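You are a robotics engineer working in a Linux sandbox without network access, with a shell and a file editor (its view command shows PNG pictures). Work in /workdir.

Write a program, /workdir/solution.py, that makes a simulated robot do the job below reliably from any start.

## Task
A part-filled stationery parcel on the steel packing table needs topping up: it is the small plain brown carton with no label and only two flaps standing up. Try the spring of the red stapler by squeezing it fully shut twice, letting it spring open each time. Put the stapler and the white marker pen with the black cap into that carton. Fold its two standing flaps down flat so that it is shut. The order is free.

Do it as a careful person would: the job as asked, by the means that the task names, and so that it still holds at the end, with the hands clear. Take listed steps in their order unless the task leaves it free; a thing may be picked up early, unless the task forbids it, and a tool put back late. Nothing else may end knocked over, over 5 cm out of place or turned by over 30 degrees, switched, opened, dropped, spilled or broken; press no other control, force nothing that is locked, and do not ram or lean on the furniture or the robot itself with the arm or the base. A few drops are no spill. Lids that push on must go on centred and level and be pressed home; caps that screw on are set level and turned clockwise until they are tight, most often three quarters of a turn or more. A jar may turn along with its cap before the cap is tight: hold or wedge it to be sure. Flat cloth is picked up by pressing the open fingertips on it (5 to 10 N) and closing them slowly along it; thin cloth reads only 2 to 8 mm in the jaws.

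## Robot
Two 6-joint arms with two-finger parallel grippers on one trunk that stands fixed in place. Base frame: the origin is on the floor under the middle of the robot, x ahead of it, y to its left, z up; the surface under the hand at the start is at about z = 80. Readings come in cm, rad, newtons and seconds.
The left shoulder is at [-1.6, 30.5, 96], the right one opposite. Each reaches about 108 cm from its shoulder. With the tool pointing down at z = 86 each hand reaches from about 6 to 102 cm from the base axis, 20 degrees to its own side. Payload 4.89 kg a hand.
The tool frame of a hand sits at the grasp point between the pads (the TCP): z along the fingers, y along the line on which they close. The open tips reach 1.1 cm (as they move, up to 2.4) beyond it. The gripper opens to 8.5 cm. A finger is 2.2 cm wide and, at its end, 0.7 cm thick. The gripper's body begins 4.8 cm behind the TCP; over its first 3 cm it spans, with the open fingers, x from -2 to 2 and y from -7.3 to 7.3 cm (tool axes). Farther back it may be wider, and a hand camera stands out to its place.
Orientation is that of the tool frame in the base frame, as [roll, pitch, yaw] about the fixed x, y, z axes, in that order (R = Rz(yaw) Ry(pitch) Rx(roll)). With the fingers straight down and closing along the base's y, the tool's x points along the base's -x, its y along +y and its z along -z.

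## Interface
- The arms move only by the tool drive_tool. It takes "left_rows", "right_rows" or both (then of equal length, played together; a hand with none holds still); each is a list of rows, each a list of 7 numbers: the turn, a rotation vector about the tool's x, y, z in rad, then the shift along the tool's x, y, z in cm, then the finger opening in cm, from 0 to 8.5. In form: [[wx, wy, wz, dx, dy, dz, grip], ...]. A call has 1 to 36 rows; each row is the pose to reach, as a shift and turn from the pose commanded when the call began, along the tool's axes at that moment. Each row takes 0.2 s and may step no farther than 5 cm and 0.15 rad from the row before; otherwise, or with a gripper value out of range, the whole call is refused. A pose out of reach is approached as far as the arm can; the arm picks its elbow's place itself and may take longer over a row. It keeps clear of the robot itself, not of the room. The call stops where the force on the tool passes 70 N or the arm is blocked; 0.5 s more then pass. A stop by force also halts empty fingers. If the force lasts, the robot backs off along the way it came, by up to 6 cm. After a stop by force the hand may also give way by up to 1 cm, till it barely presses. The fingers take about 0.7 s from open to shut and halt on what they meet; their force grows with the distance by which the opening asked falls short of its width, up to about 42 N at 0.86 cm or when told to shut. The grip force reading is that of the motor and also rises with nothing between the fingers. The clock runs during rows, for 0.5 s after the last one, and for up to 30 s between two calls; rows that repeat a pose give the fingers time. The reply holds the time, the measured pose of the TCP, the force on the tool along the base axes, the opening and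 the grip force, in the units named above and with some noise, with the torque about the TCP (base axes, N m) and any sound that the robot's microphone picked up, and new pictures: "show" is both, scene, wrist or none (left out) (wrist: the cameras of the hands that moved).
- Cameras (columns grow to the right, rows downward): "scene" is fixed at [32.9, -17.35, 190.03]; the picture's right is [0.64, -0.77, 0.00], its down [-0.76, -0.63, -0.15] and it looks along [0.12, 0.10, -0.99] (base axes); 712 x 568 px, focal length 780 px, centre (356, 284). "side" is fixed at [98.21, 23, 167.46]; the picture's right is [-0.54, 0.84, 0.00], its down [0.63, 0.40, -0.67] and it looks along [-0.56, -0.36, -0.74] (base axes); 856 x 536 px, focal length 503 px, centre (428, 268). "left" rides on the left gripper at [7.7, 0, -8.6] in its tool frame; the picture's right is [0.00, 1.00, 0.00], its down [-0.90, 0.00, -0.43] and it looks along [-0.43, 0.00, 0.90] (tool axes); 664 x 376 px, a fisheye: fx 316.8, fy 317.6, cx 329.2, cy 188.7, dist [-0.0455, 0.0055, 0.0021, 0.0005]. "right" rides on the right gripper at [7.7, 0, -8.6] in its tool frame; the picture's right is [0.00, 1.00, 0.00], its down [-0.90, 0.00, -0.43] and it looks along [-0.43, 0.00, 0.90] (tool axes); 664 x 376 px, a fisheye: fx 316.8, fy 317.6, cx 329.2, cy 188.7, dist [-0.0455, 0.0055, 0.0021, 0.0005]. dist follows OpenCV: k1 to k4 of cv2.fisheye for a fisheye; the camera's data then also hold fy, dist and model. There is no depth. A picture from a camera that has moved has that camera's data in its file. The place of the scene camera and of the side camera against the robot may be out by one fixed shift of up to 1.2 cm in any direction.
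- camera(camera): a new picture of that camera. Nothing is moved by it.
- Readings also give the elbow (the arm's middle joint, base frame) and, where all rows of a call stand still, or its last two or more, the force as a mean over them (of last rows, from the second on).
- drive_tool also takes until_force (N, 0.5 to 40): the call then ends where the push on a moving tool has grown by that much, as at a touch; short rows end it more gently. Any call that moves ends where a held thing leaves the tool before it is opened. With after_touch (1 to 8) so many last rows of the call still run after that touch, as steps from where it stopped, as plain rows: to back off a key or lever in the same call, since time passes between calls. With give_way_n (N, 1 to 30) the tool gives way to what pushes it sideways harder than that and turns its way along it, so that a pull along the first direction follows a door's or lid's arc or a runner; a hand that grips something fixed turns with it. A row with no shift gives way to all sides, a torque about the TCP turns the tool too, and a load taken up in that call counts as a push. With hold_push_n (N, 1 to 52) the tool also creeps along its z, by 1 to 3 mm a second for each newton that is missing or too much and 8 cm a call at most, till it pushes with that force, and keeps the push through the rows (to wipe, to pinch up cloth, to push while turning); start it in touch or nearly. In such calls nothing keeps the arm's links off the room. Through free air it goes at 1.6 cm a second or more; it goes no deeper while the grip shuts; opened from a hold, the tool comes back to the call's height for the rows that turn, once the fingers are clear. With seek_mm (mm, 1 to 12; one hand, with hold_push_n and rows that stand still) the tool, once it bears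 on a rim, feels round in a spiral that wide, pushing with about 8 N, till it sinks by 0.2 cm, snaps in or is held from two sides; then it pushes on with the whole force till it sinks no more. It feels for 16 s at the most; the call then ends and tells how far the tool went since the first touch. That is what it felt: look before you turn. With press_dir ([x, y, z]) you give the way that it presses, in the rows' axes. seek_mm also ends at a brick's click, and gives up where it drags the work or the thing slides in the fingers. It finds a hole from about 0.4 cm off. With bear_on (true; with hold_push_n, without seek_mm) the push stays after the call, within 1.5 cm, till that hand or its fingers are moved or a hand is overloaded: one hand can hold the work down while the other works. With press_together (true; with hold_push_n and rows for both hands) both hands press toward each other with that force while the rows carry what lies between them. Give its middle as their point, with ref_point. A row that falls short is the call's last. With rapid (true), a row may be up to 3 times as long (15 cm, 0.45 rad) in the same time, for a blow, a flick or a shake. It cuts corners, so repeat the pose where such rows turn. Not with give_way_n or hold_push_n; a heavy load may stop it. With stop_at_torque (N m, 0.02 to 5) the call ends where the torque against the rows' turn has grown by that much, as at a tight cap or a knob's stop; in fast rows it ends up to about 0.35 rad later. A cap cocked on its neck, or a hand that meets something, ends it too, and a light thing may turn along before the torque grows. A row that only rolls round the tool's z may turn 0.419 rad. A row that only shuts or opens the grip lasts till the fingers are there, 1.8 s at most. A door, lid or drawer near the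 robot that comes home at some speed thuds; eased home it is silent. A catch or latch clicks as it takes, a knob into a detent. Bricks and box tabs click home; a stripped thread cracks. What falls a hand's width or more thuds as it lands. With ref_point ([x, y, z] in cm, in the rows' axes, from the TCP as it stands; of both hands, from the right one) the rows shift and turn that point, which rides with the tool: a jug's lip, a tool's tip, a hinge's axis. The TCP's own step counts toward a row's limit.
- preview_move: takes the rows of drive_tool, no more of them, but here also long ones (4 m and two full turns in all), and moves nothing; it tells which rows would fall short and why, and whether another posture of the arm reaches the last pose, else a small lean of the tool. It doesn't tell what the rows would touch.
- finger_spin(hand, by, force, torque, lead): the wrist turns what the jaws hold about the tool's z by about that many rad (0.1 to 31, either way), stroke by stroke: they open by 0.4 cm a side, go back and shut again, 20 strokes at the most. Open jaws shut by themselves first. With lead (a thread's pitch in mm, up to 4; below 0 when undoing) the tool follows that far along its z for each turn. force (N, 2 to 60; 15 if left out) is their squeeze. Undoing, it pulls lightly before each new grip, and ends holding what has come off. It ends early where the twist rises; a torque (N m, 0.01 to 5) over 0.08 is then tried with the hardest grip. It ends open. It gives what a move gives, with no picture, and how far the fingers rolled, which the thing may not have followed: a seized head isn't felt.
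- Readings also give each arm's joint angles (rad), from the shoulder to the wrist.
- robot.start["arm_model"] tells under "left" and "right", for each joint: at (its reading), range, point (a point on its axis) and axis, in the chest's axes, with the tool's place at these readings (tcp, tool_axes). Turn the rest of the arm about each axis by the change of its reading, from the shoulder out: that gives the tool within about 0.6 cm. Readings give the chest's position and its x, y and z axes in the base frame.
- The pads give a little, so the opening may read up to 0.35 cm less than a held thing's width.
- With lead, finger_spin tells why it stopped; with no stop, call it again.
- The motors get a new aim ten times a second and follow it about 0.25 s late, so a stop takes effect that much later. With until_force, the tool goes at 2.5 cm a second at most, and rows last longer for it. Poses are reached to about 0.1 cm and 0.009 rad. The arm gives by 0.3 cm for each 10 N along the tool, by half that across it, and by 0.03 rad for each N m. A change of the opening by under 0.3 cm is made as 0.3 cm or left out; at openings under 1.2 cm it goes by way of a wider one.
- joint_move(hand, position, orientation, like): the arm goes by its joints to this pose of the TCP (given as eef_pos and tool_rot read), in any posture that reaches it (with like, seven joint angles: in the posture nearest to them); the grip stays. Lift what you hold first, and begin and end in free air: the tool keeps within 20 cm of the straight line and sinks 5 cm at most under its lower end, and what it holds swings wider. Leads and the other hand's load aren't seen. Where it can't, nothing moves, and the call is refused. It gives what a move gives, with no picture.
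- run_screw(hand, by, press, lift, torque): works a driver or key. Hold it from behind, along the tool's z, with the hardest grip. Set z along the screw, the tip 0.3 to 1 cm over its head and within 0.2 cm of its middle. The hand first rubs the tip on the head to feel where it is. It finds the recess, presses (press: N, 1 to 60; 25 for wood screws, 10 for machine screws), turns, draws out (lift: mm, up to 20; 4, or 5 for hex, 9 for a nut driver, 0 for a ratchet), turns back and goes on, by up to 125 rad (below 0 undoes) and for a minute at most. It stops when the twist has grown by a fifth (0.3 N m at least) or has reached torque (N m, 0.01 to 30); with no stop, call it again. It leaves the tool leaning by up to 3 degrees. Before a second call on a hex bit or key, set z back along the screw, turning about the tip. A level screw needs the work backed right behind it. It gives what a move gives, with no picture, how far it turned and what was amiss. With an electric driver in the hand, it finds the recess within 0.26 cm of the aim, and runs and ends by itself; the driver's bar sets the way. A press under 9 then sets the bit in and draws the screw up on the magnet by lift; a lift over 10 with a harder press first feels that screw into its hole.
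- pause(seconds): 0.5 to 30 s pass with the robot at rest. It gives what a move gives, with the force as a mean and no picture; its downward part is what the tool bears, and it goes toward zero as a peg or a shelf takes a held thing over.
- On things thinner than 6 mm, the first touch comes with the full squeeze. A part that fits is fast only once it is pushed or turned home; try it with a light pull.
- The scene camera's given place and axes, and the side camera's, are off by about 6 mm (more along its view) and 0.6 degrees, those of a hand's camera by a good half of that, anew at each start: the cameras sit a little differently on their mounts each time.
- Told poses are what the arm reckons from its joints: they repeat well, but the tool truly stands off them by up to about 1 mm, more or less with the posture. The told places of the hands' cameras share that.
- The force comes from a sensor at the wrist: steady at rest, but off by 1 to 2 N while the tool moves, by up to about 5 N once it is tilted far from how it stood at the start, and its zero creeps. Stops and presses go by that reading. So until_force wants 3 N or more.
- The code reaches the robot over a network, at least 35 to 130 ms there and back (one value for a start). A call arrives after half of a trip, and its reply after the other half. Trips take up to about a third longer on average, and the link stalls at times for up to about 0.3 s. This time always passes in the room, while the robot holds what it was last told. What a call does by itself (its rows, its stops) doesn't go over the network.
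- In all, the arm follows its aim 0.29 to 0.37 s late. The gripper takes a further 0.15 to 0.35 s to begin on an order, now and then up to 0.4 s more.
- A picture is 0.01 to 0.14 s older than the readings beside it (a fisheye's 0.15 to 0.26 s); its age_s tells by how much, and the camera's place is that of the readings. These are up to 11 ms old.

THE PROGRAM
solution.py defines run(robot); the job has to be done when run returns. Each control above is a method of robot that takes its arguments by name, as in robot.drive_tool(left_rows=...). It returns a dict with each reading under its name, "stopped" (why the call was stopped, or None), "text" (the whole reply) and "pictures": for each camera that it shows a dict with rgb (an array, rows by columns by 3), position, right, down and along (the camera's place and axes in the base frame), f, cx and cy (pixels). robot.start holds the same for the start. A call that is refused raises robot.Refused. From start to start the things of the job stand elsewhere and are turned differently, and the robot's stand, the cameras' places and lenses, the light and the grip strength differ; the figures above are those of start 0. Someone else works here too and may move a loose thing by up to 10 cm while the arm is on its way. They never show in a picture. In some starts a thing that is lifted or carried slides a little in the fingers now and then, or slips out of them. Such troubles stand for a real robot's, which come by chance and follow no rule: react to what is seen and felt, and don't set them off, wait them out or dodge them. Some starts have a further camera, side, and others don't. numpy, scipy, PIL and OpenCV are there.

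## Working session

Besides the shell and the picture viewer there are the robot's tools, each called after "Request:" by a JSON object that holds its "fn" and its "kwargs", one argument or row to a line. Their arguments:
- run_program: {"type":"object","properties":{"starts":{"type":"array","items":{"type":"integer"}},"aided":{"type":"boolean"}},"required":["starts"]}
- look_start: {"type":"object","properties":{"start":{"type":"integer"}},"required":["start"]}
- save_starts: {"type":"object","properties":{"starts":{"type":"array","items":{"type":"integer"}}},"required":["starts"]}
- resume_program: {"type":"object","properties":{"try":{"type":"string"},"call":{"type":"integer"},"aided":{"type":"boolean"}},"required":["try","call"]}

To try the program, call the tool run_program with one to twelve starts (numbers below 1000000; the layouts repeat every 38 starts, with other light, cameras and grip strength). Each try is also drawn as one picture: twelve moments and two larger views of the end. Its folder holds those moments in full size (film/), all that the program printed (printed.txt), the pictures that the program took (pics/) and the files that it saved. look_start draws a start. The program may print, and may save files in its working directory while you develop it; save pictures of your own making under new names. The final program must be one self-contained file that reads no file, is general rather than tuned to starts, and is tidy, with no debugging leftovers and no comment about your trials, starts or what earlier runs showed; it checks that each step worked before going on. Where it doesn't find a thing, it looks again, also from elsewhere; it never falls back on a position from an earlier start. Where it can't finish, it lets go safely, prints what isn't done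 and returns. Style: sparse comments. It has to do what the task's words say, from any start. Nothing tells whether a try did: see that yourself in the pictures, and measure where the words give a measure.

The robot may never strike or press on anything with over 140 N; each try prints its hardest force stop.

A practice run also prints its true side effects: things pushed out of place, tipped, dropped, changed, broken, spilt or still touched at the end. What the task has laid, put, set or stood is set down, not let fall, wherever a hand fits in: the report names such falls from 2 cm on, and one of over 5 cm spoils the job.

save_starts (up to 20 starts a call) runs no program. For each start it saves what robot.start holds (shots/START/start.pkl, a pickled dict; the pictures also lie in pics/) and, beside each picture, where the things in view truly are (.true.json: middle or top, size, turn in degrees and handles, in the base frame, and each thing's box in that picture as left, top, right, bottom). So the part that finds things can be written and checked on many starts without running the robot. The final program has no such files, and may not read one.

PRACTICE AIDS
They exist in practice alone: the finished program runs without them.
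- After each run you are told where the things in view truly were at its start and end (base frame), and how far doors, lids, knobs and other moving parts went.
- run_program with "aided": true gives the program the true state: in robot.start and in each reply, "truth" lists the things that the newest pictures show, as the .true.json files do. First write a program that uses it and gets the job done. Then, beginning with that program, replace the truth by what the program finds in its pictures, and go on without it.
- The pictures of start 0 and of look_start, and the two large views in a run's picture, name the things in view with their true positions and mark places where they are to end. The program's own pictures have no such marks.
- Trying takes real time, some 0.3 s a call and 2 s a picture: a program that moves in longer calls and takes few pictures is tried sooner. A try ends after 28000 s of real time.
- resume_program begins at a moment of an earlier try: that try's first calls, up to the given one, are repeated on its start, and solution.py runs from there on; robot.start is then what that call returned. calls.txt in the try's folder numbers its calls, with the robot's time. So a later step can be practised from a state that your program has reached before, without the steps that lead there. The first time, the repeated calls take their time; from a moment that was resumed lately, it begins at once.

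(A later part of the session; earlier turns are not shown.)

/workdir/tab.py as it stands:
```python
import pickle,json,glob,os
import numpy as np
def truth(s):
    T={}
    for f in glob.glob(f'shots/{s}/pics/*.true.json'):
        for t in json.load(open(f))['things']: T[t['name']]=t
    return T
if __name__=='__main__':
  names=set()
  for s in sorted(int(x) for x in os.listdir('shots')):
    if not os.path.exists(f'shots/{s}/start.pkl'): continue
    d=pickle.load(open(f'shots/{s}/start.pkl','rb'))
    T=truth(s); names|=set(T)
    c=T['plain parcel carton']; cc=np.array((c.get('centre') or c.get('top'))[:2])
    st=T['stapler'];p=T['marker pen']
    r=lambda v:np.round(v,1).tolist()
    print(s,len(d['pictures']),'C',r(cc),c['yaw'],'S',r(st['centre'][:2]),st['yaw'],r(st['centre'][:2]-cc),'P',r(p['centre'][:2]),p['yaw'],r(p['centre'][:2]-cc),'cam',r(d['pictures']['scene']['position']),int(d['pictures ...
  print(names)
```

```bash
cd /workdir; f(){ grep -v "refit\|fit_carton\|merge\|  pic \|^ *pic \|still_there.*True\|confirm\|close_in\|fit_flaps" runs/$1/out.txt | cut -c1-200; }; f 031_start36 | sed -n '/> pack stapler/,/> shut_carton/p'; echo =========; f 031_start329 | sed -n '/> pack marker/,/> shut_carton/p' | head -170
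```

```text
> pack stapler t=207
 plan_grasp stapler = (left ([-1.56  0.    4.6 ]) ([-1.56  0.    4.6 ]) [-2.04  1.03 -0.91  0.43])
 > pick_up left stapler ([-1.56  0.    4.6 ]) ([-1.56  0.    4.6 ]) t=207
 < pick_up True
 > try_spring left t=228
  > meet left t=228
   plan_meeting left = ((([ 50.21 -11.88  91.61]) ([ 55.16 -12.93 102.84]) ([52.29 -7.21 93.89])) 3.74)
   > squeeze right stapler t=246
    ! t=249 right [51.95, -6.86, 94.37] [5.3, 0.3, 2.2] 4.44 ['heard: thud']
    grip_force right = 38.30
    # truth stapler [45.8, -10.6, 81.6] -87.0 -> [49.1, -10.2, 93.0] -134.0 58
      gap 4.4 F [5.4 1.  2.5] other 3.51 now 9.0 pivot [-5.59 -0.08  2.29] handle [4.36 0.07 5.5 ]
    clamps_shut right = True
    grip_force right = 2.50
    # truth stapler [49.1, -10.2, 93.0] -134.0 -> [49.3, -10.5, 92.9] -138.0 57
      gap 5.36 F [ 6.1 -1.4 -1.1] other 3.51 now 4.6 pivot [-5.53 -0.03  2.27] handle [4.31 0.05 5.49]
   < squeeze True
   > squeeze right stapler t=256
    ! t=259 right [52.06, -6.93, 94.37] [4.8, 0.6, 3.3] 4.4 ['heard: thud']
    grip_force right = 38.30
    # truth stapler [49.3, -10.5, 92.9] -138.0 -> [49.1, -10.2, 93.0] -135.0 57
      gap 4.4 F [ 5.2 -0.7  3.7] other 3.51 now 9.0 pivot [-5.55 -0.03  2.34] handle [ 4.35 -0.01  5.39]
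    clamps_shut right = True
    grip_force right = 1.40
    # truth stapler [49.1, -10.2, 93.0] -135.0 -> [49.3, -10.5, 92.9] -138.0 56
      gap 5.32 F [ 3.1 -1.  -3.5] other 3.51 now 4.8 pivot [-5.58 -0.05  2.32] handle [ 4.36 -0.03  5.35]
   < squeeze True
  < meet None
 < try_spring True
 > stow left [-2.04  1.03 -0.91  0.43] t=277
  plan_berth left [-2.04  1.03 -0.91  0.43] = (([ 48.17 -37.86  85.6 ]) 0.29)
  # truth stapler [49.3, -10.5, 92.9] -138.0 -> [48.1, -38.1, 104.1] 68.0 1
  ! t=291 left [48.76, -36.32, 93.96] [0.7, 1.5, -3.0] 3.51 ['stopped in row 16 (left hand): the force on the tool changed by as much as was asked; the ']
  straight left [ 48.76 -36.42  92.7 ] = False
  plan_berth left [ 0.69 -0.1   0.84  0.78] = (([ 48.21 -37.86  85.6 ]) 0.28)
  ! t=304 left [48.85, -36.4, 93.83] [0.3, 2.1, -3.4] 3.51 ['stopped in row 16 (left hand): the force on the tool changed by as much as was asked; the ']
  straight left [ 48.8  -36.41  92.7 ] = False
  plan_berth left [-1.97 -0.99 -0.    0.45] = (([ 48.34 -37.85  85.6 ]) 0.28)
  ! t=318 left [49.03, -36.41, 93.6] [1.1, 1.2, -2.8] 3.51 ['stopped in row 16 (left hand): the force on the tool changed by as much as was asked; the ']
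  straight left [ 48.94 -36.4   92.7 ] = False
  > let_go_inside left ([ 48.34 -37.85  85.6 ]) t=318
   # truth stapler [48.2, -38.1, 103.8] 68.0 -> [48.2, -38.2, 87.2] 68.0 0
   packed stapler = (([ 48.57 -37.98  85.6 ]) 0.88)
  < let_go_inside None
 < stow None
< pack None
> shut_carton  t=328
=========
> pack marker t=48
 plan_grasp marker = (right ([-0.56  0.45  2.03]) ([-0.56  0.    2.08]) [-2.59  0.13 -0.48 -0.99])
 > pick_up right marker ([-0.56  0.45  2.03]) ([-0.56  0.    2.08]) t=48
 < pick_up True
 > stow right [-2.59  0.13 -0.48 -0.99] t=75
  plan_berth right [-2.59  0.13 -0.48 -0.99] = (([ 48.66 -33.84  86.5 ]) 0.51)
  ! t=78 right [55.45, -6.77, 100.51] [-0.4, 0.0, 1.1] 0.0 ['stopped in row 8 (right hand): the held thing left the tool; the commanded pose is now the']
  travel right ([ 49.59 -34.14 105.42]) = False
  > lost right t=78
   > trace marker ([55.64 -6.35 98.41]) t=80
    > find marker t=80
     # truth marker pen [62.5, -5.3, 80.9] 43.0 -> [57.8, -5.7, 80.8] 72.0 36
    < find True
   < trace None
  < lost None
 < stow None
 plan_grasp marker = (right ([0.18 0.49 2.23]) ([0.18 0.   2.28]) [-0.53 -0.34  0.09  0.54])
 > pick_up right marker ([0.18 0.49 2.23]) ([0.18 0.   2.28]) t=100
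 < pick_up True
 > stow right [-0.53 -0.34  0.09  0.54] t=126
  plan_berth right [-0.53 -0.34  0.09  0.54] = (([ 51.5  -33.31  86.5 ]) 0.47)
  # truth marker pen [57.8, -5.7, 80.8] 72.0 -> [51.0, -33.2, 103.2] -28.0 43
  > let_go_inside right ([ 51.5  -33.31  86.5 ]) t=144
   # truth marker pen [51.0, -33.2, 103.2] -28.0 -> [51.1, -33.3, 86.4] -28.0 54
   packed marker = (([ 51.64 -33.2   86.5 ]) 0.65)
  < let_go_inside None
 < stow None
< pack None
> pack stapler t=154
 plan_grasp stapler = (right ([1.54 0.   4.99]) ([1.54 0.   4.99]) [ 2.56  0.8   0.73 -0.51])
 > pick_up right stapler ([1.54 0.   4.99]) ([1.54 0.   4.99]) t=154
 < pick_up True
 > try_spring right t=174
  > meet right t=174
   plan_meeting right = ((([ 42.35 -13.14  84.43]) ([ 33.53 -18.13  95.12]) ([ 38.47 -11.31  88.04])) 2.35)
   travel left ([ 33.53 -18.13  95.12]) = False
  < meet None
  > put_back right t=182
   ! t=197 right [37.0, -10.83, 85.59] [0.8, -0.3, -2.4] 3.51 ['stopped in row 23 (right hand): the force on the tool changed by as much as was asked; the']
   straight right [ 36.92 -10.85  85.09] = False
  < put_back ([ 35.68 -11.63  80.6 ])
  > trace stapler ([ 35.68 -11.63  80.6 ]) t=203
   > find stapler t=203
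    # truth stapler [36.7, -10.6, 81.6] -111.0 -> [35.4, -11.9, 81.6] -148.0 0
   < find True
  < trace None
 < try_spring False
 plan_grasp stapler = (right ([1.48 0.   4.98]) ([1.48 0.   4.98]) [2.56 0.64 0.76 0.27])
 > pick_up right stapler ([1.48 0.   4.98]) ([1.48 0.   4.98]) t=224
 < pick_up True
 > try_spring right t=247
  > meet right t=247
   plan_meeting right = ((([ 39.67 -10.82  85.3 ]) ([ 32.08 -16.73  96.72]) ([36.78 -9.48 89.91])) 2.34)
   travel left ([ 32.08 -16.73  96.72]) = False
  < meet None
  > put_back right t=256
  < put_back ([ 35.57 -11.59  80.17])
  > trace stapler ([ 35.57 -11.59  80.17]) t=277
   > find stapler t=277
    # truth stapler [35.4, -11.9, 81.6] -148.0 -> [35.9, -11.5, 81.6] -158.0 0
   < find True
  < trace None
 < try_spring False
 plan_grasp stapler = (right ([1.48 0.   4.98]) ([1.48 0.   4.98]) [ 2.54  0.73  0.78 -0.62])
 > pick_up right stapler ([1.48 0.   4.98]) ([1.48 0.   4.98]) t=298
  ! t=319 right [36.81, -10.61, 92.33] [-0.1, -0.1, 0.5] 0.0 ['stopped in row 6 (right hand): the held thing left the tool; the commanded pose is now the']
  straight right [ 36.78 -10.67  95.98] = False
 < pick_up False
 plan_grasp stapler = (right ([1.39 0.   4.97]) ([1.39 0.   4.97]) [2.55 0.68 0.77 0.51])
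 > pick_up right stapler ([1.39 0.   4.97]) ([1.39 0.   4.97]) t=324
   # truth stapler [35.9, -11.5, 81.6] -158.0 -> [36.7, -10.8, 81.6] -157.0 0
 < pick_up True
 > try_spring right t=341
  > meet right t=341
   plan_meeting right = ((([ 41.52 -13.25  87.11]) ([ 33.36 -17.91  98.3 ]) ([ 38.16 -11.15  91.08])) 2.35)
   travel left ([ 33.36 -17.91  98.3 ]) = False
  < meet None
  > put_back right t=349
  < put_back ([ 35.59 -11.71  80.15])
  > trace stapler ([ 35.59 -11.71  80.15]) t=369
   > find stapler t=369
    # truth stapler [36.7, -10.8, 81.6] -157.0 -> [35.8, -11.6, 81.6] -151.0 0
   < find True
  < trace None
 < try_spring False
 plan_grasp stapler = (right ([0.92 0.   4.91]) ([0.92 0.   4.91]) [2.52 0.83 0.82 0.91])
 > pick_up right stapler ([0.92 0.   4.91]) ([0.92 0.   4.91]) t=390
  ! t=412 right [36.24, -10.86, 95.4] [0.3, -0.8, 0.3] 0.0 ['stopped in row 9 (right hand): the held thing left the tool; the commanded pose is now the']
  straight right [ 36.24 -10.85  95.91] = False
 < pick_up False
 plan_grasp stapler = (right ([1.17 0.   4.94]) ([1.17 0.   4.94]) [ 2.53  0.78  0.8  -0.29])
 > pick_up right stapler ([1.17 0.   4.94]) ([1.17 0.   4.94]) t=416
   # truth stapler [35.8, -11.6, 81.6] -151.0 -> [38.9, -9.2, 81.6] -148.0 0
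   still_there right stapler = False
 < pick_up False
 > find stapler t=420
 < find True
 plan_grasp stapler = (right ([1.87 0.   5.02]) ([1.87 0.   5.02]) [ 2.56  0.84  0.71 -0.22])
 > pick_up right stapler ([1.87 0.   5.02]) ([1.87 0.   5.02]) t=432
 < pick_up True
 > try_spring right t=455
  > meet right t=455
   plan_meeting right = ((([ 44.06 -11.62  85.17]) ([ 34.57 -16.54  95.01]) ([39.66 -9.69 88.06])) 2.15)
   travel left ([ 34.57 -16.54  95.01]) = False
  < meet None
  > put_back right t=464
  < put_back ([ 35.67 -11.56  80.13])
  > trace stapler ([ 35.67 -11.56  80.13]) t=484
   > find stapler t=484
    # truth stapler [38.9, -9.2, 81.6] -148.0 -> [34.9, -12.1, 81.6] -143.0 0
   < find True
  < trace None
 < try_spring False
 plan_grasp stapler = (right ([1.31 0.   4.96]) ([1.31 0.   4.96]) [2.56 0.68 0.77 0.52])
 > pick_up right stapler ([1.31 0.   4.96]) ([1.31 0.   4.96]) t=505
 < pick_up True
 > try_spring right t=528
  > meet right t=528
   plan_meeting right = ((([ 48.6  -15.58  85.36]) ([ 37.73 -16.91  95.96]) ([ 44.31 -13.12  88.  ])) 2.44)
   travel left ([ 37.73 -16.91  95.96]) = False
  < meet None
  > put_back right t=537
  < put_back ([ 35.63 -11.64  80.2 ])
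  > trace stapler ([ 35.63 -11.64  80.2 ]) t=558
   > find stapler t=558
    # truth stapler [34.9, -12.1, 81.6] -143.0 -> [35.7, -11.6, 81.6] -153.0 0
   < find True
  < trace None
 < try_spring False
 plan_grasp stapler = (right ([1.41 0.   4.97]) ([1.41 0.   4.97]) [ 2.55  0.7   0.79 -0.6 ])
 > pick_up right stapler ([1.41 0.   4.97]) ([1.41 0.   4.97]) t=575
 < pick_up True
 > try_spring right t=598
  > meet right t=598
   plan_meeting right = ((([ 44.47 -11.76  84.35]) ([ 34.9  -15.72  95.25]) ([40.49 -9.85 87.81])) 2.43)
   travel left ([ 34.9  -15.72  95.25]) = False
  < meet None
  > put_back right t=607
  < put_back ([ 35.59 -11.75  80.15])
  > trace stapler ([ 35.59 -11.75  80.15]) t=628
   > find stapler t=628
   < find True
  < trace None
 < try_spring False
 plan_grasp stapler = (right ([1.   0.   4.92]) ([1.   0.   4.92]) [ 2.53  0.81  0.8  -0.44])
 > pick_up right stapler ([1.   0.   4.92]) ([1.   0.   4.92]) t=648
 < pick_up True
 > try_spring right t=671
  > meet right t=671
   plan_meeting right = ((([ 47.19 -15.74  84.83]) ([ 36.87 -16.9   96.07]) ([ 43.07 -13.29  87.73])) 2.66)
   travel left ([ 36.87 -16.9   96.07]) = False
  < meet None
  > put_back right t=680
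   ! t=696 right [36.55, -11.05, 85.28] [-0.7, -0.8, -1.7] 3.57 ['stopped in row 23 (right hand): the force on the tool changed by as much as was asked; the']
   straight right [ 36.53 -11.07  85.02] = False
  < put_back ([ 35.68 -11.62  80.36])
  > trace stapler ([ 35.68 -11.62  80.36]) t=702
   > find stapler t=702
    # truth stapler [35.8, -11.7, 81.6] -155.0 -> [36.0, -11.4, 81.6] -147.0 0
   < find True
  < trace None
 < try_spring False
 plan_grasp stapler = (left ([-0.27  0.    4.75]) ([-0.27  0.    4.75]) [-1.99 -0.17 -0.09  0.65])
 > pick_up left stapler ([-0.27  0.    4.75]) ([-0.27  0.    4.75]) t=722
 < pick_up True
 > try_spring left t=754
  > meet left t=754
   plan_meeting left = ((([ 47.48 -13.27  96.49]) ([ 50.23 -13.85 108.38]) ([ 46.46 -18.18  99.  ])) 2.57)
   > squeeze right stapler t=773
    ! t=776 right [45.97, -18.27, 99.36] [3.7, -1.5, 4.0] 4.29 ['heard: thud']
```

```bash
cd /workdir; f(){ grep -v "refit\|fit_carton\|merge\|  pic \|^ *pic \|still_there.*True\|confirm\|close_in\|fit_flaps" runs/$1/out.txt | cut -c1-200; }; f 031_start36 | sed -n '/> pack marker/,/> pack stapler/p'; echo =========; f 031_start329 | sed -n '/> squeeze right stapler t=773/,/> shut_carton/p'; echo ======;  f 031_start330 | sed -n '/> pack marker/,/> shut_carton/p'
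```

```text
> pack marker t=47
 plan_grasp marker = (left ([ 0.62 -0.02  1.88]) ([0.62 0.   1.88]) [-2.43 -0.72  0.76  0.82])
 > pick_up left marker ([ 0.62 -0.02  1.88]) ([0.62 0.   1.88]) t=47
  ! t=74 left [54.36, -9.95, 90.39] [1.0, 0.6, -1.0] 0.0 ['stopped in row 7 (left hand): the held thing left the tool; the commanded pose is now the ']
  straight left [54.39 -9.94 93.78] = False
 < pick_up False
 plan_grasp marker = (left ([2.08 0.07 1.99]) ([2.08 0.   1.99]) [-2.45 -0.83  0.71  0.8 ])
 > pick_up left marker ([2.08 0.07 1.99]) ([2.08 0.   1.99]) t=79
   # truth marker pen [54.5, -9.3, 80.9] -92.0 -> [54.4, -10.2, 80.9] -95.0 0
   # truth marker pen [54.4, -10.2, 80.9] -95.0 -> [60.2, -10.0, 81.0] -90.0 72
   still_there left marker = False
 < pick_up False
 > find marker t=91
 < find True
 plan_grasp marker = (left ([ 2.36 -0.4   2.18]) ([2.36 0.   2.22]) [-2.6   0.88  0.01  1.  ])
 > pick_up left marker ([ 2.36 -0.4   2.18]) ([2.36 0.   2.22]) t=110
   still_there left marker = False
 < pick_up False
 > find marker t=130
 < find True
 plan_grasp marker = (left ([ 0.91 -0.4   2.15]) ([0.91 0.   2.19]) [-2.42 -0.77  0.63  0.8 ])
 > pick_up left marker ([ 0.91 -0.4   2.15]) ([0.91 0.   2.19]) t=150
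 < pick_up True
 > stow left [-2.42 -0.77  0.63  0.8 ] t=182
  plan_berth left [-2.42 -0.77  0.63  0.8 ] = (([ 53.27 -39.12  86.5 ]) 1.14)
  # truth marker pen [60.2, -10.0, 81.0] -90.0 -> [53.3, -39.0, 103.5] -134.0 68
  > let_go_inside left ([ 53.27 -39.12  86.5 ]) t=198
   # truth marker pen [53.3, -39.0, 103.5] -134.0 -> [53.4, -39.1, 86.6] -134.0 71
   packed marker = (([ 52.59 -39.51  86.5 ]) 0.57)
  < let_go_inside None
 < stow None
< pack None
> pack stapler t=207
=========
   > squeeze right stapler t=773
    ! t=776 right [45.97, -18.27, 99.36] [3.7, -1.5, 4.0] 4.29 ['heard: thud']
    grip_force right = 40.60
    # truth stapler [36.0, -11.4, 81.6] -147.0 -> [45.2, -13.4, 97.3] 101.0 66
      gap 4.29 F [ 3.3 -2.4  3.3] other 3.51 now 9.0 pivot [-6.28 -0.12  2.22] handle [ 3.62 -0.04  5.45]
    clamps_shut right = True
    grip_force right = 1.90
      gap 5.25 F [ 3.5 -1.2  0.6] other 3.51 now 5.2 pivot [-6.28 -0.07  2.21] handle [3.66 0.03 5.43]
   < squeeze True
   > squeeze right stapler t=783
    ! t=786 right [46.02, -18.25, 99.36] [0.4, -2.1, 3.8] 4.32 ['heard: thud']
    grip_force right = 41.10
      gap 4.32 F [ 2.4 -0.2  4.7] other 3.51 now 9.0 pivot [-6.28 -0.    2.3 ] handle [3.62 0.01 5.39]
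    clamps_shut right = True
    grip_force right = 2.10
      gap 5.31 F [ 3.8 -0.3 -0.2] other 3.51 now 4.8 pivot [-6.31  0.    2.27] handle [ 3.7  -0.02  5.45]
   < squeeze True
  < meet None
 < try_spring True
 > stow left [-1.99 -0.17 -0.09  0.65] t=804
  plan_berth left [-1.99 -0.17 -0.09  0.65] = (([ 50.78 -35.48  85.6 ]) -0.07)
  # truth stapler [45.6, -13.4, 97.3] 105.0 -> [50.8, -35.2, 104.1] 70.0 1
  ! t=816 left [50.91, -35.24, 95.03] [-1.4, -1.0, -1.9] 3.51 ['stopped in row 15 (left hand): the force on the tool changed by as much as was asked; the ']
  straight left [ 50.87 -35.23  92.85] = False
  plan_berth left [-3.04  0.77 -0.51 -0.59] = (([ 50.91 -35.54  85.6 ]) -0.07)
  # truth marker pen [51.1, -33.3, 86.4] -28.0 -> [51.6, -30.5, 86.6] -24.0 36
  # truth brown tape roll [50.7, -35.7, 83.1] -90.0 -> [50.7, -33.8, 83.1] -88.0 0
  ! t=828 left [50.99, -35.21, 95.69] [-0.5, -1.3, -0.4] 3.51 ['stopped in row 14 (left hand): the force on the tool changed by as much as was asked; the ']
  straight left [ 51.   -35.29  92.85] = False
  plan_berth left [ 2.76 -0.77  0.16 -0.93] = (([ 52.59 -35.57  85.6 ]) -0.08)
  # truth stapler [51.1, -35.2, 104.0] 71.0 -> [52.5, -35.3, 104.0] 111.0 0
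  # truth marker pen [51.6, -30.5, 86.6] -24.0 -> [51.4, -31.0, 86.6] -23.0 36
  # truth brown tape roll [50.7, -33.8, 83.1] -88.0 -> [50.6, -34.4, 83.1] -87.0 0
  ! t=842 left [52.5, -35.29, 95.13] [-0.9, -0.6, -2.5] 3.51 ['stopped in row 15 (left hand): the force on the tool changed by as much as was asked; the ']
  straight left [ 52.49 -35.32  92.85] = False
  plan_berth left [-2.01  1.18 -0.04  0.41] = (([ 52.54 -35.56  85.6 ]) -0.08)
  # truth marker pen [51.4, -31.0, 86.6] -23.0 -> [51.7, -31.8, 86.6] -24.0 36
  # truth brown tape roll [50.6, -34.4, 83.1] -87.0 -> [50.9, -35.1, 83.1] -88.0 0
  ! t=854 left [52.42, -35.24, 94.81] [0.2, -0.8, -2.7] 3.51 ['stopped in row 15 (left hand): the force on the tool changed by as much as was asked; the ']
  straight left [ 52.45 -35.31  92.85] = False
  > let_go_inside left ([ 52.54 -35.56  85.6 ]) t=854
   # truth stapler [52.5, -35.4, 103.9] 111.0 -> [52.6, -35.2, 88.2] 111.0 12
   # truth marker pen [51.7, -31.8, 86.6] -24.0 -> [52.1, -31.3, 86.6] -16.0 54
   packed stapler = (([ 52.92 -36.6   85.6 ]) 0.78)
  < let_go_inside None
 < stow None
< pack None
> shut_carton  t=864
======
> pack marker t=60
 plan_grasp marker = (left ([-0.35 -0.47  2.18]) ([-0.35  0.    2.23]) [ 2.61  0.58 -0.03 -0.36])
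 > pick_up left marker ([-0.35 -0.47  2.18]) ([-0.35  0.    2.23]) t=60
 < pick_up True
 > stow left [ 2.61  0.58 -0.03 -0.36] t=81
  plan_berth left [ 2.61  0.58 -0.03 -0.36] = (([46.28 -1.95 86.5 ]) 1.19)
  # truth marker pen [54.1, 31.3, 80.9] 109.0 -> [46.3, -1.9, 103.4] 154.0 32
  > let_go_inside left ([46.28 -1.95 86.5 ]) t=97
   # truth marker pen [46.3, -1.9, 103.4] 154.0 -> [46.2, -1.9, 86.6] 154.0 36
   packed marker = (([45.59 -1.48 86.5 ]) 0.62)
  < let_go_inside None
 < stow None
< pack None
> pack stapler t=106
 plan_grasp stapler = (right ([-0.26  0.    4.76]) ([-0.26  0.    4.76]) [-0.62 -1.06 -0.74  0.16])
 > pick_up right stapler ([-0.26  0.    4.76]) ([-0.26  0.    4.76]) t=106
 < pick_up True
 > try_spring right t=137
  > meet right t=137
   plan_meeting right = ((([42.27 26.55 91.82]) ([ 46.05  20.77 104.45]) ([43.33 28.4  97.01])) 2.29)
   travel right ([38.59 28.02 94.47]) = False
  < meet None
  > put_back right t=137
   ! t=146 right [32.82, 40.12, 95.13] [0.1, 0.0, -2.6] 3.51 ['right hand out of reach, approached as far as the arm can: row 3 (row 3: the arm would mee']
   straight right [32.79 40.11 84.86] = False
   ! t=148 right [32.82, 40.12, 95.13] [0.1, -0.1, -0.2] 4.65 ['heard: thud']
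  < put_back ([32.6  39.96 90.37])
  > trace stapler ([32.6  39.96 90.37]) t=150
   > find stapler t=150
    # truth stapler [31.5, 40.7, 81.6] 73.0 -> [37.4, 35.0, 81.9] 41.0 91
   < find True
  < trace None
 < try_spring False
 plan_grasp stapler = (left ([0.16 0.   3.15]) ([0.16 0.   3.15]) [-0.66 -1.42 -0.02  0.65])
 > pick_up left stapler ([0.16 0.   3.15]) ([0.16 0.   3.15]) t=171
   # truth stapler [37.4, 35.0, 81.9] 41.0 -> [41.8, 33.3, 81.9] 26.0 91
   still_there left stapler = False
 < pick_up False
 > find stapler t=189
 < find True
 plan_grasp stapler = (left ([0.64 0.   3.13]) ([0.64 0.   3.13]) [-0.65 -1.25  0.03  0.9 ])
 > pick_up left stapler ([0.64 0.   3.13]) ([0.64 0.   3.13]) t=200
  > squeeze left stapler t=224
   ! t=226 left [41.97, 32.05, 83.35] [-1.6, 1.7, 3.0] 4.83 ['heard: thud']
   grip_force left = 39.60
     gap 4.83 F [-1.5  1.5  3.3] other 8.52 
   clamps_shut left = True
   grip_force left = 6.40
     gap 5.07 F [-0.7  0.9  1.6] other 8.52 
  < squeeze True
  ! t=236 left [41.97, 32.06, 83.34] [-0.4, 0.6, 3.0] 4.8 ['heard: thud']
  grip_force left = 39.90
    gap 4.8 F [-0.4  0.6  2.9] other 8.52 
  clamps_shut left = True
 < pick_up True
 > try_spring left t=240
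 < try_spring True
 > stow left [-0.65 -1.25  0.03  0.9 ] t=240
  plan_berth left [-0.65 -1.25  0.03  0.9 ] = (([44.69 -3.74 85.6 ]) -0.04)
  # truth stapler [41.8, 33.3, 81.9] 26.0 -> [44.4, -4.4, 104.1] 149.0 92
  ! t=255 left [45.26, -4.15, 90.57] [0.6, -0.4, -1.9] 4.77 ['stopped in row 7 (left hand): the force on the tool changed by as much as was asked; the c']
  straight left [45.23 -4.09 88.78] = False
  > let_go_inside left ([44.69 -3.74 85.6 ]) t=255
   # truth stapler [44.4, -4.4, 104.1] 149.0 -> [44.7, -4.4, 87.5] 143.0 92
   # truth marker pen [46.2, -1.9, 86.6] 154.0 -> [48.1, 2.0, 81.6] 162.0 36
   packed stapler = (([46.47 -1.24 85.6 ]) 0.53)
  < let_go_inside None
 < stow None
< pack None
> shut_carton  t=265
```

```bash
cd /workdir; for d in runs/02[0689]* runs/03*; do [ -f $d/out.txt ] || continue; echo "$d: $(sed -n '/> pack stapler/,$p' $d/out.txt | grep -h 'plan_grasp\|plan_berth' | sed -E 's/.*plan_grasp stapler = \((l|r)[a-z]* \(\[ *([-0-9.]+).*/G\1\2/; s/.*plan_berth.*\) ([-0-9.]+)\)/B\1/' | tr '\n' ' ')"; done; grep -n "would mee" -A1 runs/031_start330/out.txt | head; grep -n "146\.\|148\." runs/031_start330/calls.txt; cat dev/mock.py
```

```text
runs/020_start1: Gl0.59 Gl2.07 B0.85 
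runs/020_start12: Gr1.97 Gl-1.65 Gl-1.65 Gl-2.01 Gl-4.25 Gr1.97 B1.07 
runs/020_start27: Gr0.88 Gl2.18 Gl5.13 Gl-0.08 B1.14 B1.13 B1.14 B1.12 
runs/026_start119: Gl1.8 B1.21 
runs/026_start210: Gl1.97 B1.08 
runs/026_start213: Gr1.35 Gr0.14 B1.13 
runs/026_start249: Gr-0.02 B1.24 
runs/026_start278: Gr1.97 B1.02 
runs/028_start0: 
runs/028_start21: 
runs/029_start11: Gl0.1 B1.19 
runs/029_start333: Gr1. B0.97 
runs/029_start334: Gr1.16 B1.22 
runs/029_start36: Gr-0.38 Gr-0.29 Gr0.37 B-0.06 B-0.06 B-0.06 B-0.06 Gl1.67 B-0.08 B-0.07 B-0.08 B-0.08 Gl1.5 B-0.08 B-0.08 B-0.08 B-0.08 Gr-0.12 B-0.07 
runs/029_start5: Gl0.52 B1.17 
runs/029_start7: Gr-0.56 B0.75 
runs/030_start11: Gl-0.21 B1.13 
runs/031_start213: Gr1.04 B1.20 
runs/031_start249: Gr0.25 B1.14 
runs/031_start26: Gl-0.25 B0.86 
runs/031_start329: Gr1.54 Gr1.48 Gr1.48 Gr1.39 Gr0.92 Gr1.17 Gr1.87 Gr1.31 Gr1.41 Gr1. Gl-0.27 B-0.07 B-0.07 B-0.08 B-0.08 
runs/031_start330: Gr-0.26 Gl0.16 Gl0.64 B-0.04 
runs/031_start36: Gl-1.56 B0.29 B0.28 B0.28 
90:   ! t=146 right [32.82, 40.12, 95.13] [0.1, 0.0, -2.6] 3.51 ['right hand out of reach, approached as far as the arm can: row 3 (row 3: the arm would mee']
91-   straight right [32.79 40.11 84.86] = False
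48:48 148.0 s drive_tool
"""Kinematic mock with stubbed vision: exercises the control flow of solution.py. usage: mock.py start scenario..."""
import sys,os,pickle,runpy; sys.path.insert(0,'/workdir'); sys.path.insert(0,'/workdir/dev')
import numpy as np
from tab import truth
import lib,boxes
s=int(sys.argv[1]); SC=set(sys.argv[2:]); os.chdir('/workdir'); st=lib.start(s); T=truth(s)
src=open('/workdir/solution.py').read(); body,_,tr=src.partition('# DEV tracing')
G={}; exec(compile(body,'solution.py','exec'),G); globals().update({k:v for k,v in G.items() if not k.startswith('__')})
c0=lib.tcarton(T); W=dict(carton=Carton(*lib.tc(T),c0.flaps)); P={Pen:lying(lib.tpen(T),80.9),Stapler:lying(lib.tstapler(T),80)}
Q=boxes.room(s); OWN=boxes.quads(None,c0.pose[0][:2],spec=(np.degrees(c0.yaw),(19.5,19.5,20),9.7,dict(front=90,back=90,left=0,right=0)))
RS=np.random.default_rng(s+sum(int(k[4:]) for k in SC if k[:4]=='seed'))
def moved(th):
    for _ in range(200):
        a=RS.uniform(0,7); x=row_of(P[th])+[*(RS.uniform(5,10)*np.array([np.cos(a),np.sin(a)])),RS.uniform(-.6,.6)]; p=lying(x,80+th.rest); b=carry(p,th.spheres[:,:3])
        o=[t for t in P if t is not th][0]
        if boxes.qdist(Q+OWN,b).min()>min(7,boxes.qdist(Q+OWN,carry(P[th],th.spheres[:,:3])).min()) and norm(b[:,None]-carry(P[o],o.spheres[:,:3])).min()>6 and b[:,0].min()>32: return p
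    return P[th]
class Refused(Exception): pass
def once(k):
    if k in SC: SC.discard(k); print('EVENT',k); return True
class Robot:
    Refused=Refused
    def __init__(s):
        s.start=st; s.pose={h:lib.rpose(st,h) for h in HANDS}; s.gap=dict.fromkeys(HANDS,8.5); s.held=dict.fromkeys(HANDS); s.t=0; s.presses=0; s.down=False; s.calls=0; s.pics=0; s.minroom=9; s.other=(99,); s.arms={h:Arm(st,h) for h in HANDS}
    def force(s,h):
        p=compose(invert(P[Stapler]),s.pose[h])[0]
        if s.gap[h]>0.5 or abs(p[0]-4.2)>2 or abs(p[1])>1.5: return 0,0
        f=max(0,8.3-p[2])*3.5+max(0,6.77-p[2])*27
        if (f>6)!=s.down: s.down=f>6; s.presses+=s.down
        return f,f*0.03
    def read(s,stopped=None):
        r=dict(t=s.t,stopped=stopped,text=stopped or '',pictures={}); s.calls+=1
        for h in HANDS:
            f,g=s.force(h); r[h+'_eef_pos']=(s.pose[h][0]+g*UP).round(2).tolist(); r[h+'_tool_rot']=Rotation.from_matrix(s.pose[h][1]).as_euler('xyz').tolist(); r[h+'_finger_gap']=s.gap[h]; r[h+'_contact_force']=[0,0,f]
        return r
    def pause(s,seconds): s.t+=seconds; return s.read()
    def drop(s,h):
        th=s.held[h][0]; s.held[h]=None; x=row_of(P[th]); inside=W['carton'].holds(vec(x[0],x[1],85)); P[th]=lying(x,80+th.rest+5.6*inside)
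    def drive_tool(s,left_rows=None,right_rows=None,until_force=None):
        h='left' if left_rows else 'right'; rows=np.array(left_rows or right_rows); assert 1<=len(rows)<=36; base=last=s.pose[h]; s.t+=.5
        for row in rows:
            p=compose(base,(row[3:6],Rotation.from_rotvec(row[:3]).as_matrix())); s.t+=.2
            assert norm(p[0]-last[0])<=5 and angle_between(p[1],last[1])<=.15 and 0<=row[6]<=8.5,row
            pts,rad,spare=s.arms[h].spheres(p,hand_spheres(s.gap[h]))
            if spare<-1: print('UNREACHABLE',h,p[0],spare); return s.read('blocked')
            d=boxes.qdist(Q,pts)-rad
            if d.min()<s.other[0]: s.other=(round(float(d.min()),1),h,int(d.argmin())-len(d),p[0].round().tolist(),pts[d.argmin()].round().tolist(),round(s.t))
            if s.gap[h]>0.5 and W['carton'].flaps.max()<1: s.minroom=min(s.minroom,(W['carton'].distance(pts)-rad).min())
            if s.held[h] and W['carton'].holds(p[0]) and p[0][2]<last[0][2] and p[0][2]<95 and ('block' in SC or once('block1')): return s.read('force')
            prev=last; s.pose[h]=last=p
            for th in P:
                d=norm(P[th][0]-p[0])
                if d<12 and once('move'+th.name): P[th]=lying(row_of(P[th])+[4,6,1],80+th.rest)
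                if d<12 and once('wall'+th.name): P[th]=lying(np.r_[carry(W['carton'].pose,vec(2,Carton.HALF+1+th.capsule[2],0)[None])[0,:2],W['carton'].yaw],80+th.rest)
                if s.gap[h]==0 and p[0][2]<84 and not s.held[h] and abs(p[0][2]-prev[0][2])<.05 and norm((p[0]+2.4*p[1][:,2]-P[th][0])[:2])<7.6: P[th]=(P[th][0]+(p[0]-prev[0])*[1,1,0],P[th][1])
                if d<15 and once('rnd'+th.name): P[th]=moved(th)
                if d<4 and once('late'+th.name): P[th]=lying(row_of(P[th])+[4,6,1],80+th.rest)
                if d<12 and once('far'+th.name): P[th]=lying(row_of(P[th])+[-3,25,1],80+th.rest)
            if s.held[h]:
                th,ins=s.held[h]; P[th]=compose(p,ins); a=norm(P[th][0][:2]-W['carton'].pose[0][:2]); z=P[th][0][2]
                if a<16 and once('carton'): W['carton']=Carton(*(row_of(W['carton'].pose)+[3,-4,.2]),W['carton'].flaps)
                if row[6]>s.gap[h]: s.drop(h); s.gap[h]=row[6]
                elif (z>83 and once('slip'+th.name)) or (z>96 and a>16 and once('fall'+th.name)) or (a<5 and z<98 and once('in'+th.name)):
                    s.drop(h); s.gap[h]=0; return s.read('held thing left the tool')
            else:
                old,s.gap[h]=s.gap[h],row[6]
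                for th in P:
                    q=compose(invert(P[th]),p)[0]; w=np.mean(th.widths)
                    if old>w>row[6] and abs(q[0])<6 and abs(q[1])<1.5 and q[2]<6: s.held[h]=(th,compose(invert(p),P[th])); s.gap[h]=w
                q=W['carton'].local(p[0])
                if s.gap[h]==0 and q[2]<22.5 and 1<abs(q[0])<7 and abs(q[1])<7 and not once('flap'): W['carton'].flaps[int(q[0]>0)]=np.pi/2
        return s.read()
    def camera(s,camera):
        p=dict(st['pictures'][camera]); s.pics+=1
        if camera in HANDS:
            p['rgb']=np.full((376,664,3),128,np.uint8); q,R=s.pose[camera]; p['position']=q+R@[7.7,0,-8.6]
            for k,v in(('right',(0,1,0)),('down',(-.9,0,-.43)),('along',(-.43,0,.9))): p[k]=R@v
            v=View(p,np.zeros((0,3)),np.zeros(0)); m=boxes.render(v,Q+OWN,(376,664))>0; p['rgb'][m]=(200,150,100)
            if 'glare' in SC: p['rgb'][boxes.render(v,[q for i,q in enumerate(Q) if i%9 in(1,3,5,7)],(376,664))>0]=(255,255,240)
        else: p['rgb']=p['rgb']*0+255 if s.t>0 else p['rgb']
        r=s.read(); r['pictures']={camera:p}; return r
def true(th): return row_of(W['carton'].pose if th is Carton else P[th])
def vis(v,th):
    if th in FALLEN: return False
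    x=true(th); return np.isfinite(v.look(v.light,vec(x[0],x[1],82))) and not (v.fisheye is None and 'blind' in SC) and 'gone'+th.name not in SC and (th is Carton or not W['carton'].holds(P[th][0]))
N=lambda k:RNG.normal(size=3)*[k,k,.01]
G['spot']=lambda v,th:[true(th)+N(.3 if v.fisheye is not None else 1)+[0,0,np.pi*(th is Stapler and 'wrongway' in SC)]] if vis(v,th) else []
def refit_(v,th,g):
    x=true(th)+N(.1); x[2]=g[2]+lib.wrap(x[2]-g[2],np.pi); fl=abs(lib.wrap(x[2]-true(th)[2]))>1
    return (x,0.9+0.02*(fl==('wrongway' in SC and th is Stapler))) if vis(v,th) and norm(x[:2]-g[:2])<2.5 and abs(x[2]-g[2])<.3 else (g,.1)
G['refit']=refit_
G['fit_carton']=lambda v,g,*a:(true(Carton)+N(.1),.9,.5)
G['fit_roll']=lambda v,g:(true(Carton)[:2]+N(.1)[:2],.7)
G['fit_flaps']=lambda *a:list(W['carton'].flaps)
G['packed']=lambda v,th,c:(P[th],.6) if W['carton'].holds(P[th][0]) and 'hidden' not in SC else (None,0)
G['lid_opening']=lambda v,c:0.2 if W['carton'].flaps.min()>1.5 else 8
if 'dump' in SC:
    def wrapm(n):
        f=getattr(Job,n)
        def g(self,*a):
            r=f(self,*a); pickle.dump(dict(free=self.clutter.free,card=self.clutter.card,field=self.clutter.field),open(f'/tmp/cl_{s}_{n}.pkl','wb')); return r
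        setattr(Job,n,g)
    for n in ('fold','plan_press'): wrapm(n)
if tr: exec(compile(tr,'trace.py','exec'),G)
os.makedirs('/tmp/mock%d'%os.getpid(),exist_ok=True); os.chdir('/tmp/mock%d'%os.getpid()); r=Robot(); G['run'](r)
print(s,sys.argv[2:],'presses',r.presses,'in',[bool(W['carton'].holds(P[t][0])) for t in P],'flaps',W['carton'].flaps.round(1),'t %.0f calls %d pics %d room %.1f'%(r.t,r.calls,r.pics,r.minroom),'held' if any(r.held.values()) else '','OTHER',r.other,os.getcwd())
```

View /workdir/runs/031_start330/film.png

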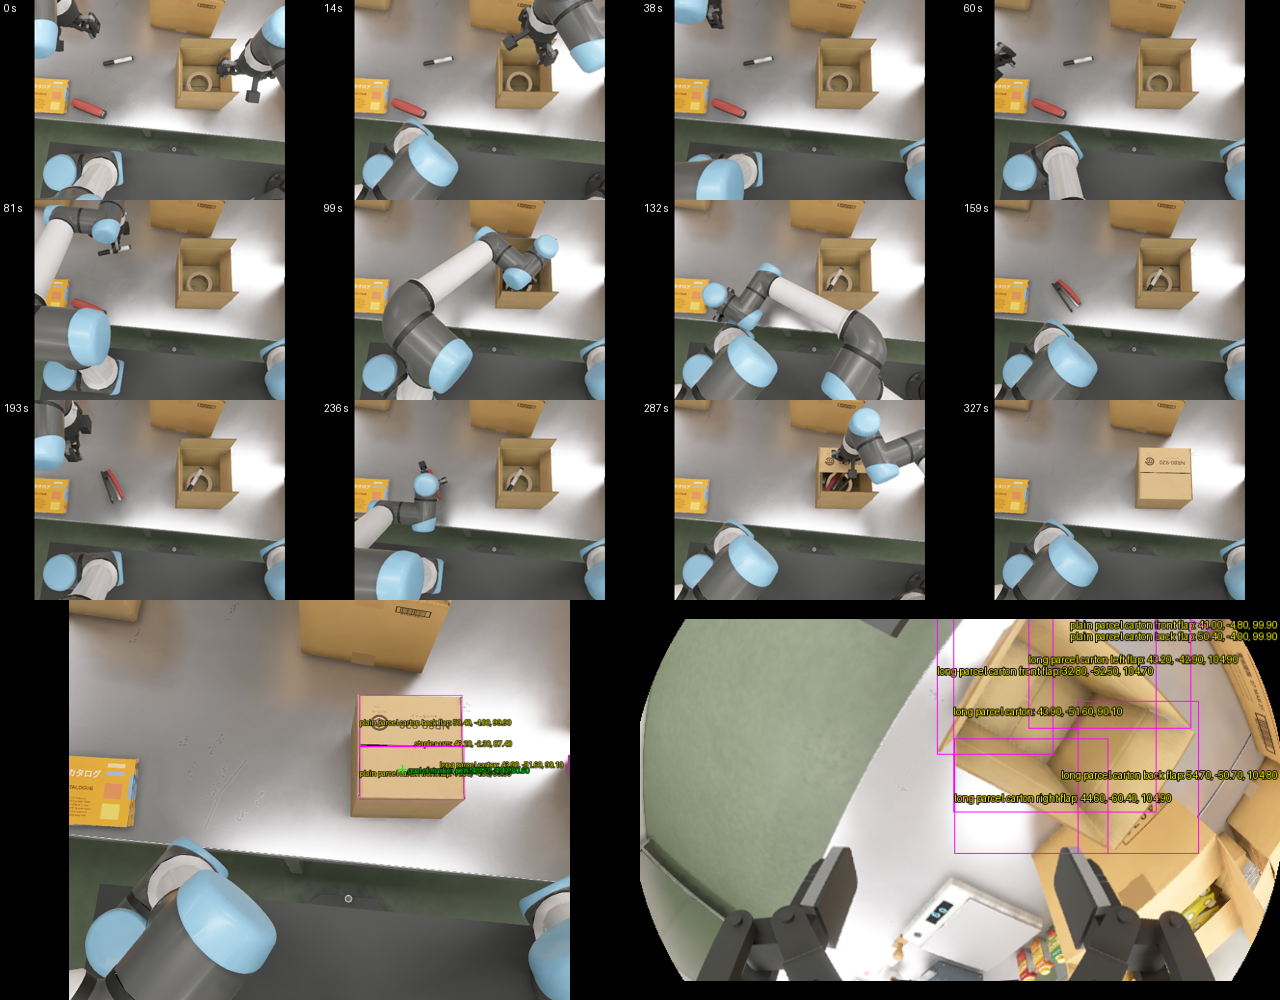

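```bash
cd /workdir; grep -rh "would me" runs/*/out.txt runs/*/printed.txt | cut -c1-400 | head; sed -n 66,95p runs/031_start330/out.txt | cut -c1-200
```

```text
    t=77 ['right hand out of reach, approached as far as the arm can: row 27 (row 27: the arm would meet the other arm; s']
83 (20, 30) spare -12.5 span 11.5 left hand would fall short: row 7, 8 (row 7: the arm would meet the robot's body; short by 1.3 cm and 0.035 rad; no clear posture reaches the last pose from her || left hand would fall short: row 7, 8 (row 7: the arm would meet the robot's body; short by 1.4 cm and 0.035 rad; no clear posture reaches the last pose from her || left hand would fall short: row 7, 8 (
83 (24, 30) spare -10.8 span 13.2 left hand would fall short: row 8 (row 8: the arm would meet the robot's body; short by 2.3 cm and 0.07 rad; no clear posture reaches the last pose from here; i || left hand would fall short: row 8 (row 8: the arm would meet the robot's body; short by 2.3 cm and 0.087 rad; no clear posture reaches the last pose from here;  || left hand would fall short: row 8 (row
83 (24, 44) spare -12.6 span 11.4 left hand would fall short: row 7, 8 (row 7: the arm would meet the robot's body; short by 1.0 cm and 0.052 rad; no clear posture reaches the last pose from her || left hand would fall short: row 7, 8 (row 7: the arm would meet the robot's body; short by 1.1 cm and 0.0 rad; no clear posture reaches the last pose from here; || left hand would fall short: row 7, 8 (
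83 (28, 44) spare -10.5 span 13.5 left hand would fall short: row 8 (row 8: the arm would meet the robot's body; short by 1.9 cm and 0.017 rad; no clear posture reaches the last pose from here;  || left hand would fall short: row 8 (row 8: the arm would meet the robot's body; short by 1.9 cm and 0.07 rad; no clear posture reaches the last pose from here; i || left hand would fall short: row 8 (row
95 (20, 30) spare -9.3 span 23.4 every row is in reach || left hand would fall short: row 8 (row 8: the arm would meet the robot's body; short by 3.1 cm and 0.122 rad; no clear posture reaches the last pose from here;  || left hand would fall short: row 8 (row 8: the arm would meet the robot's body; short by 3.1 cm and 0.14 rad; no clear posture reaches the last pose from here; i
95 (24, 44) spare -9.8 span 23.3 left hand would fall short: row 7, 8 (row 7: the arm would meet the robot's body; short by 1.2 cm and 0.0 rad; no clear posture reaches the last pose from here; || left hand would fall short: row 7, 8 (row 7: the arm would meet the robot's body; short by 1.2 cm and 0.035 rad; no clear posture reaches the last pose from her || left hand would fall short: row 7, 8 (r
113 (24, 44) spare -9.8 span 41.3 left hand would fall short: row 8 (row 8: the arm would meet the robot's body; short by 0.5 cm and 0.0 rad; no clear posture reaches the last pose from here; it || left hand would fall short: row 8 (row 8: the arm would meet the robot's body; short by 0.5 cm and 0.017 rad; no clear posture reaches the last pose from here;  || left hand would fall short: row 8 (row
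   ! t=146 right [32.82, 40.12, 95.13] [0.1, 0.0, -2.6] 3.51 ['right hand out of reach, approached as far as the arm can: row 3 (row 3: the arm would mee']
   # truth marker pen [46.3, -1.9, 103.4] 154.0 -> [46.2, -1.9, 86.6] 154.0 36
   pic 11 left [46.45, -2.36, 105.77]
   packed marker = (([45.59 -1.48 86.5 ]) 0.62)
  < let_go_inside None
 < stow None
< pack None
> pack stapler t=106
 plan_grasp stapler = (right ([-0.26  0.    4.76]) ([-0.26  0.    4.76]) [-0.62 -1.06 -0.74  0.16])
 > pick_up right stapler ([-0.26  0.    4.76]) ([-0.26  0.    4.76]) t=106
  > close_in right stapler ([-0.26  0.    4.76]) 6.20 t=106
   pic 12 right [31.65, 41.16, 95.73]
   refit stapler [31.62 40.97 -1.86] = ([31.41 40.73 -1.86] 0.92)
   still_there right stapler = True
   pic 13 right [31.52, 41.0, 89.28]
   refit stapler [31.41 40.73 -1.86] = ([31.37 40.7  -1.87] 0.95)
   still_there right stapler = True
  < close_in True
 < pick_up True
 > try_spring right t=137
  > meet right t=137
   plan_meeting right = ((([42.27 26.55 91.82]) ([ 46.05  20.77 104.45]) ([43.33 28.4  97.01])) 2.29)
   travel right ([38.59 28.02 94.47]) = False
  < meet None
  > put_back right t=137
   ! t=146 right [32.82, 40.12, 95.13] [0.1, 0.0, -2.6] 3.51 ['right hand out of reach, approached as far as the arm can: row 3 (row 3: the arm would mee']
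   straight right [32.79 40.11 84.86] = False
   ! t=148 right [32.82, 40.12, 95.13] [0.1, -0.1, -0.2] 4.65 ['heard: thud']
  < put_back ([32.6  39.96 90.37])
  > trace stapler ([32.6  39.96 90.37]) t=150
   > find stapler t=150
```

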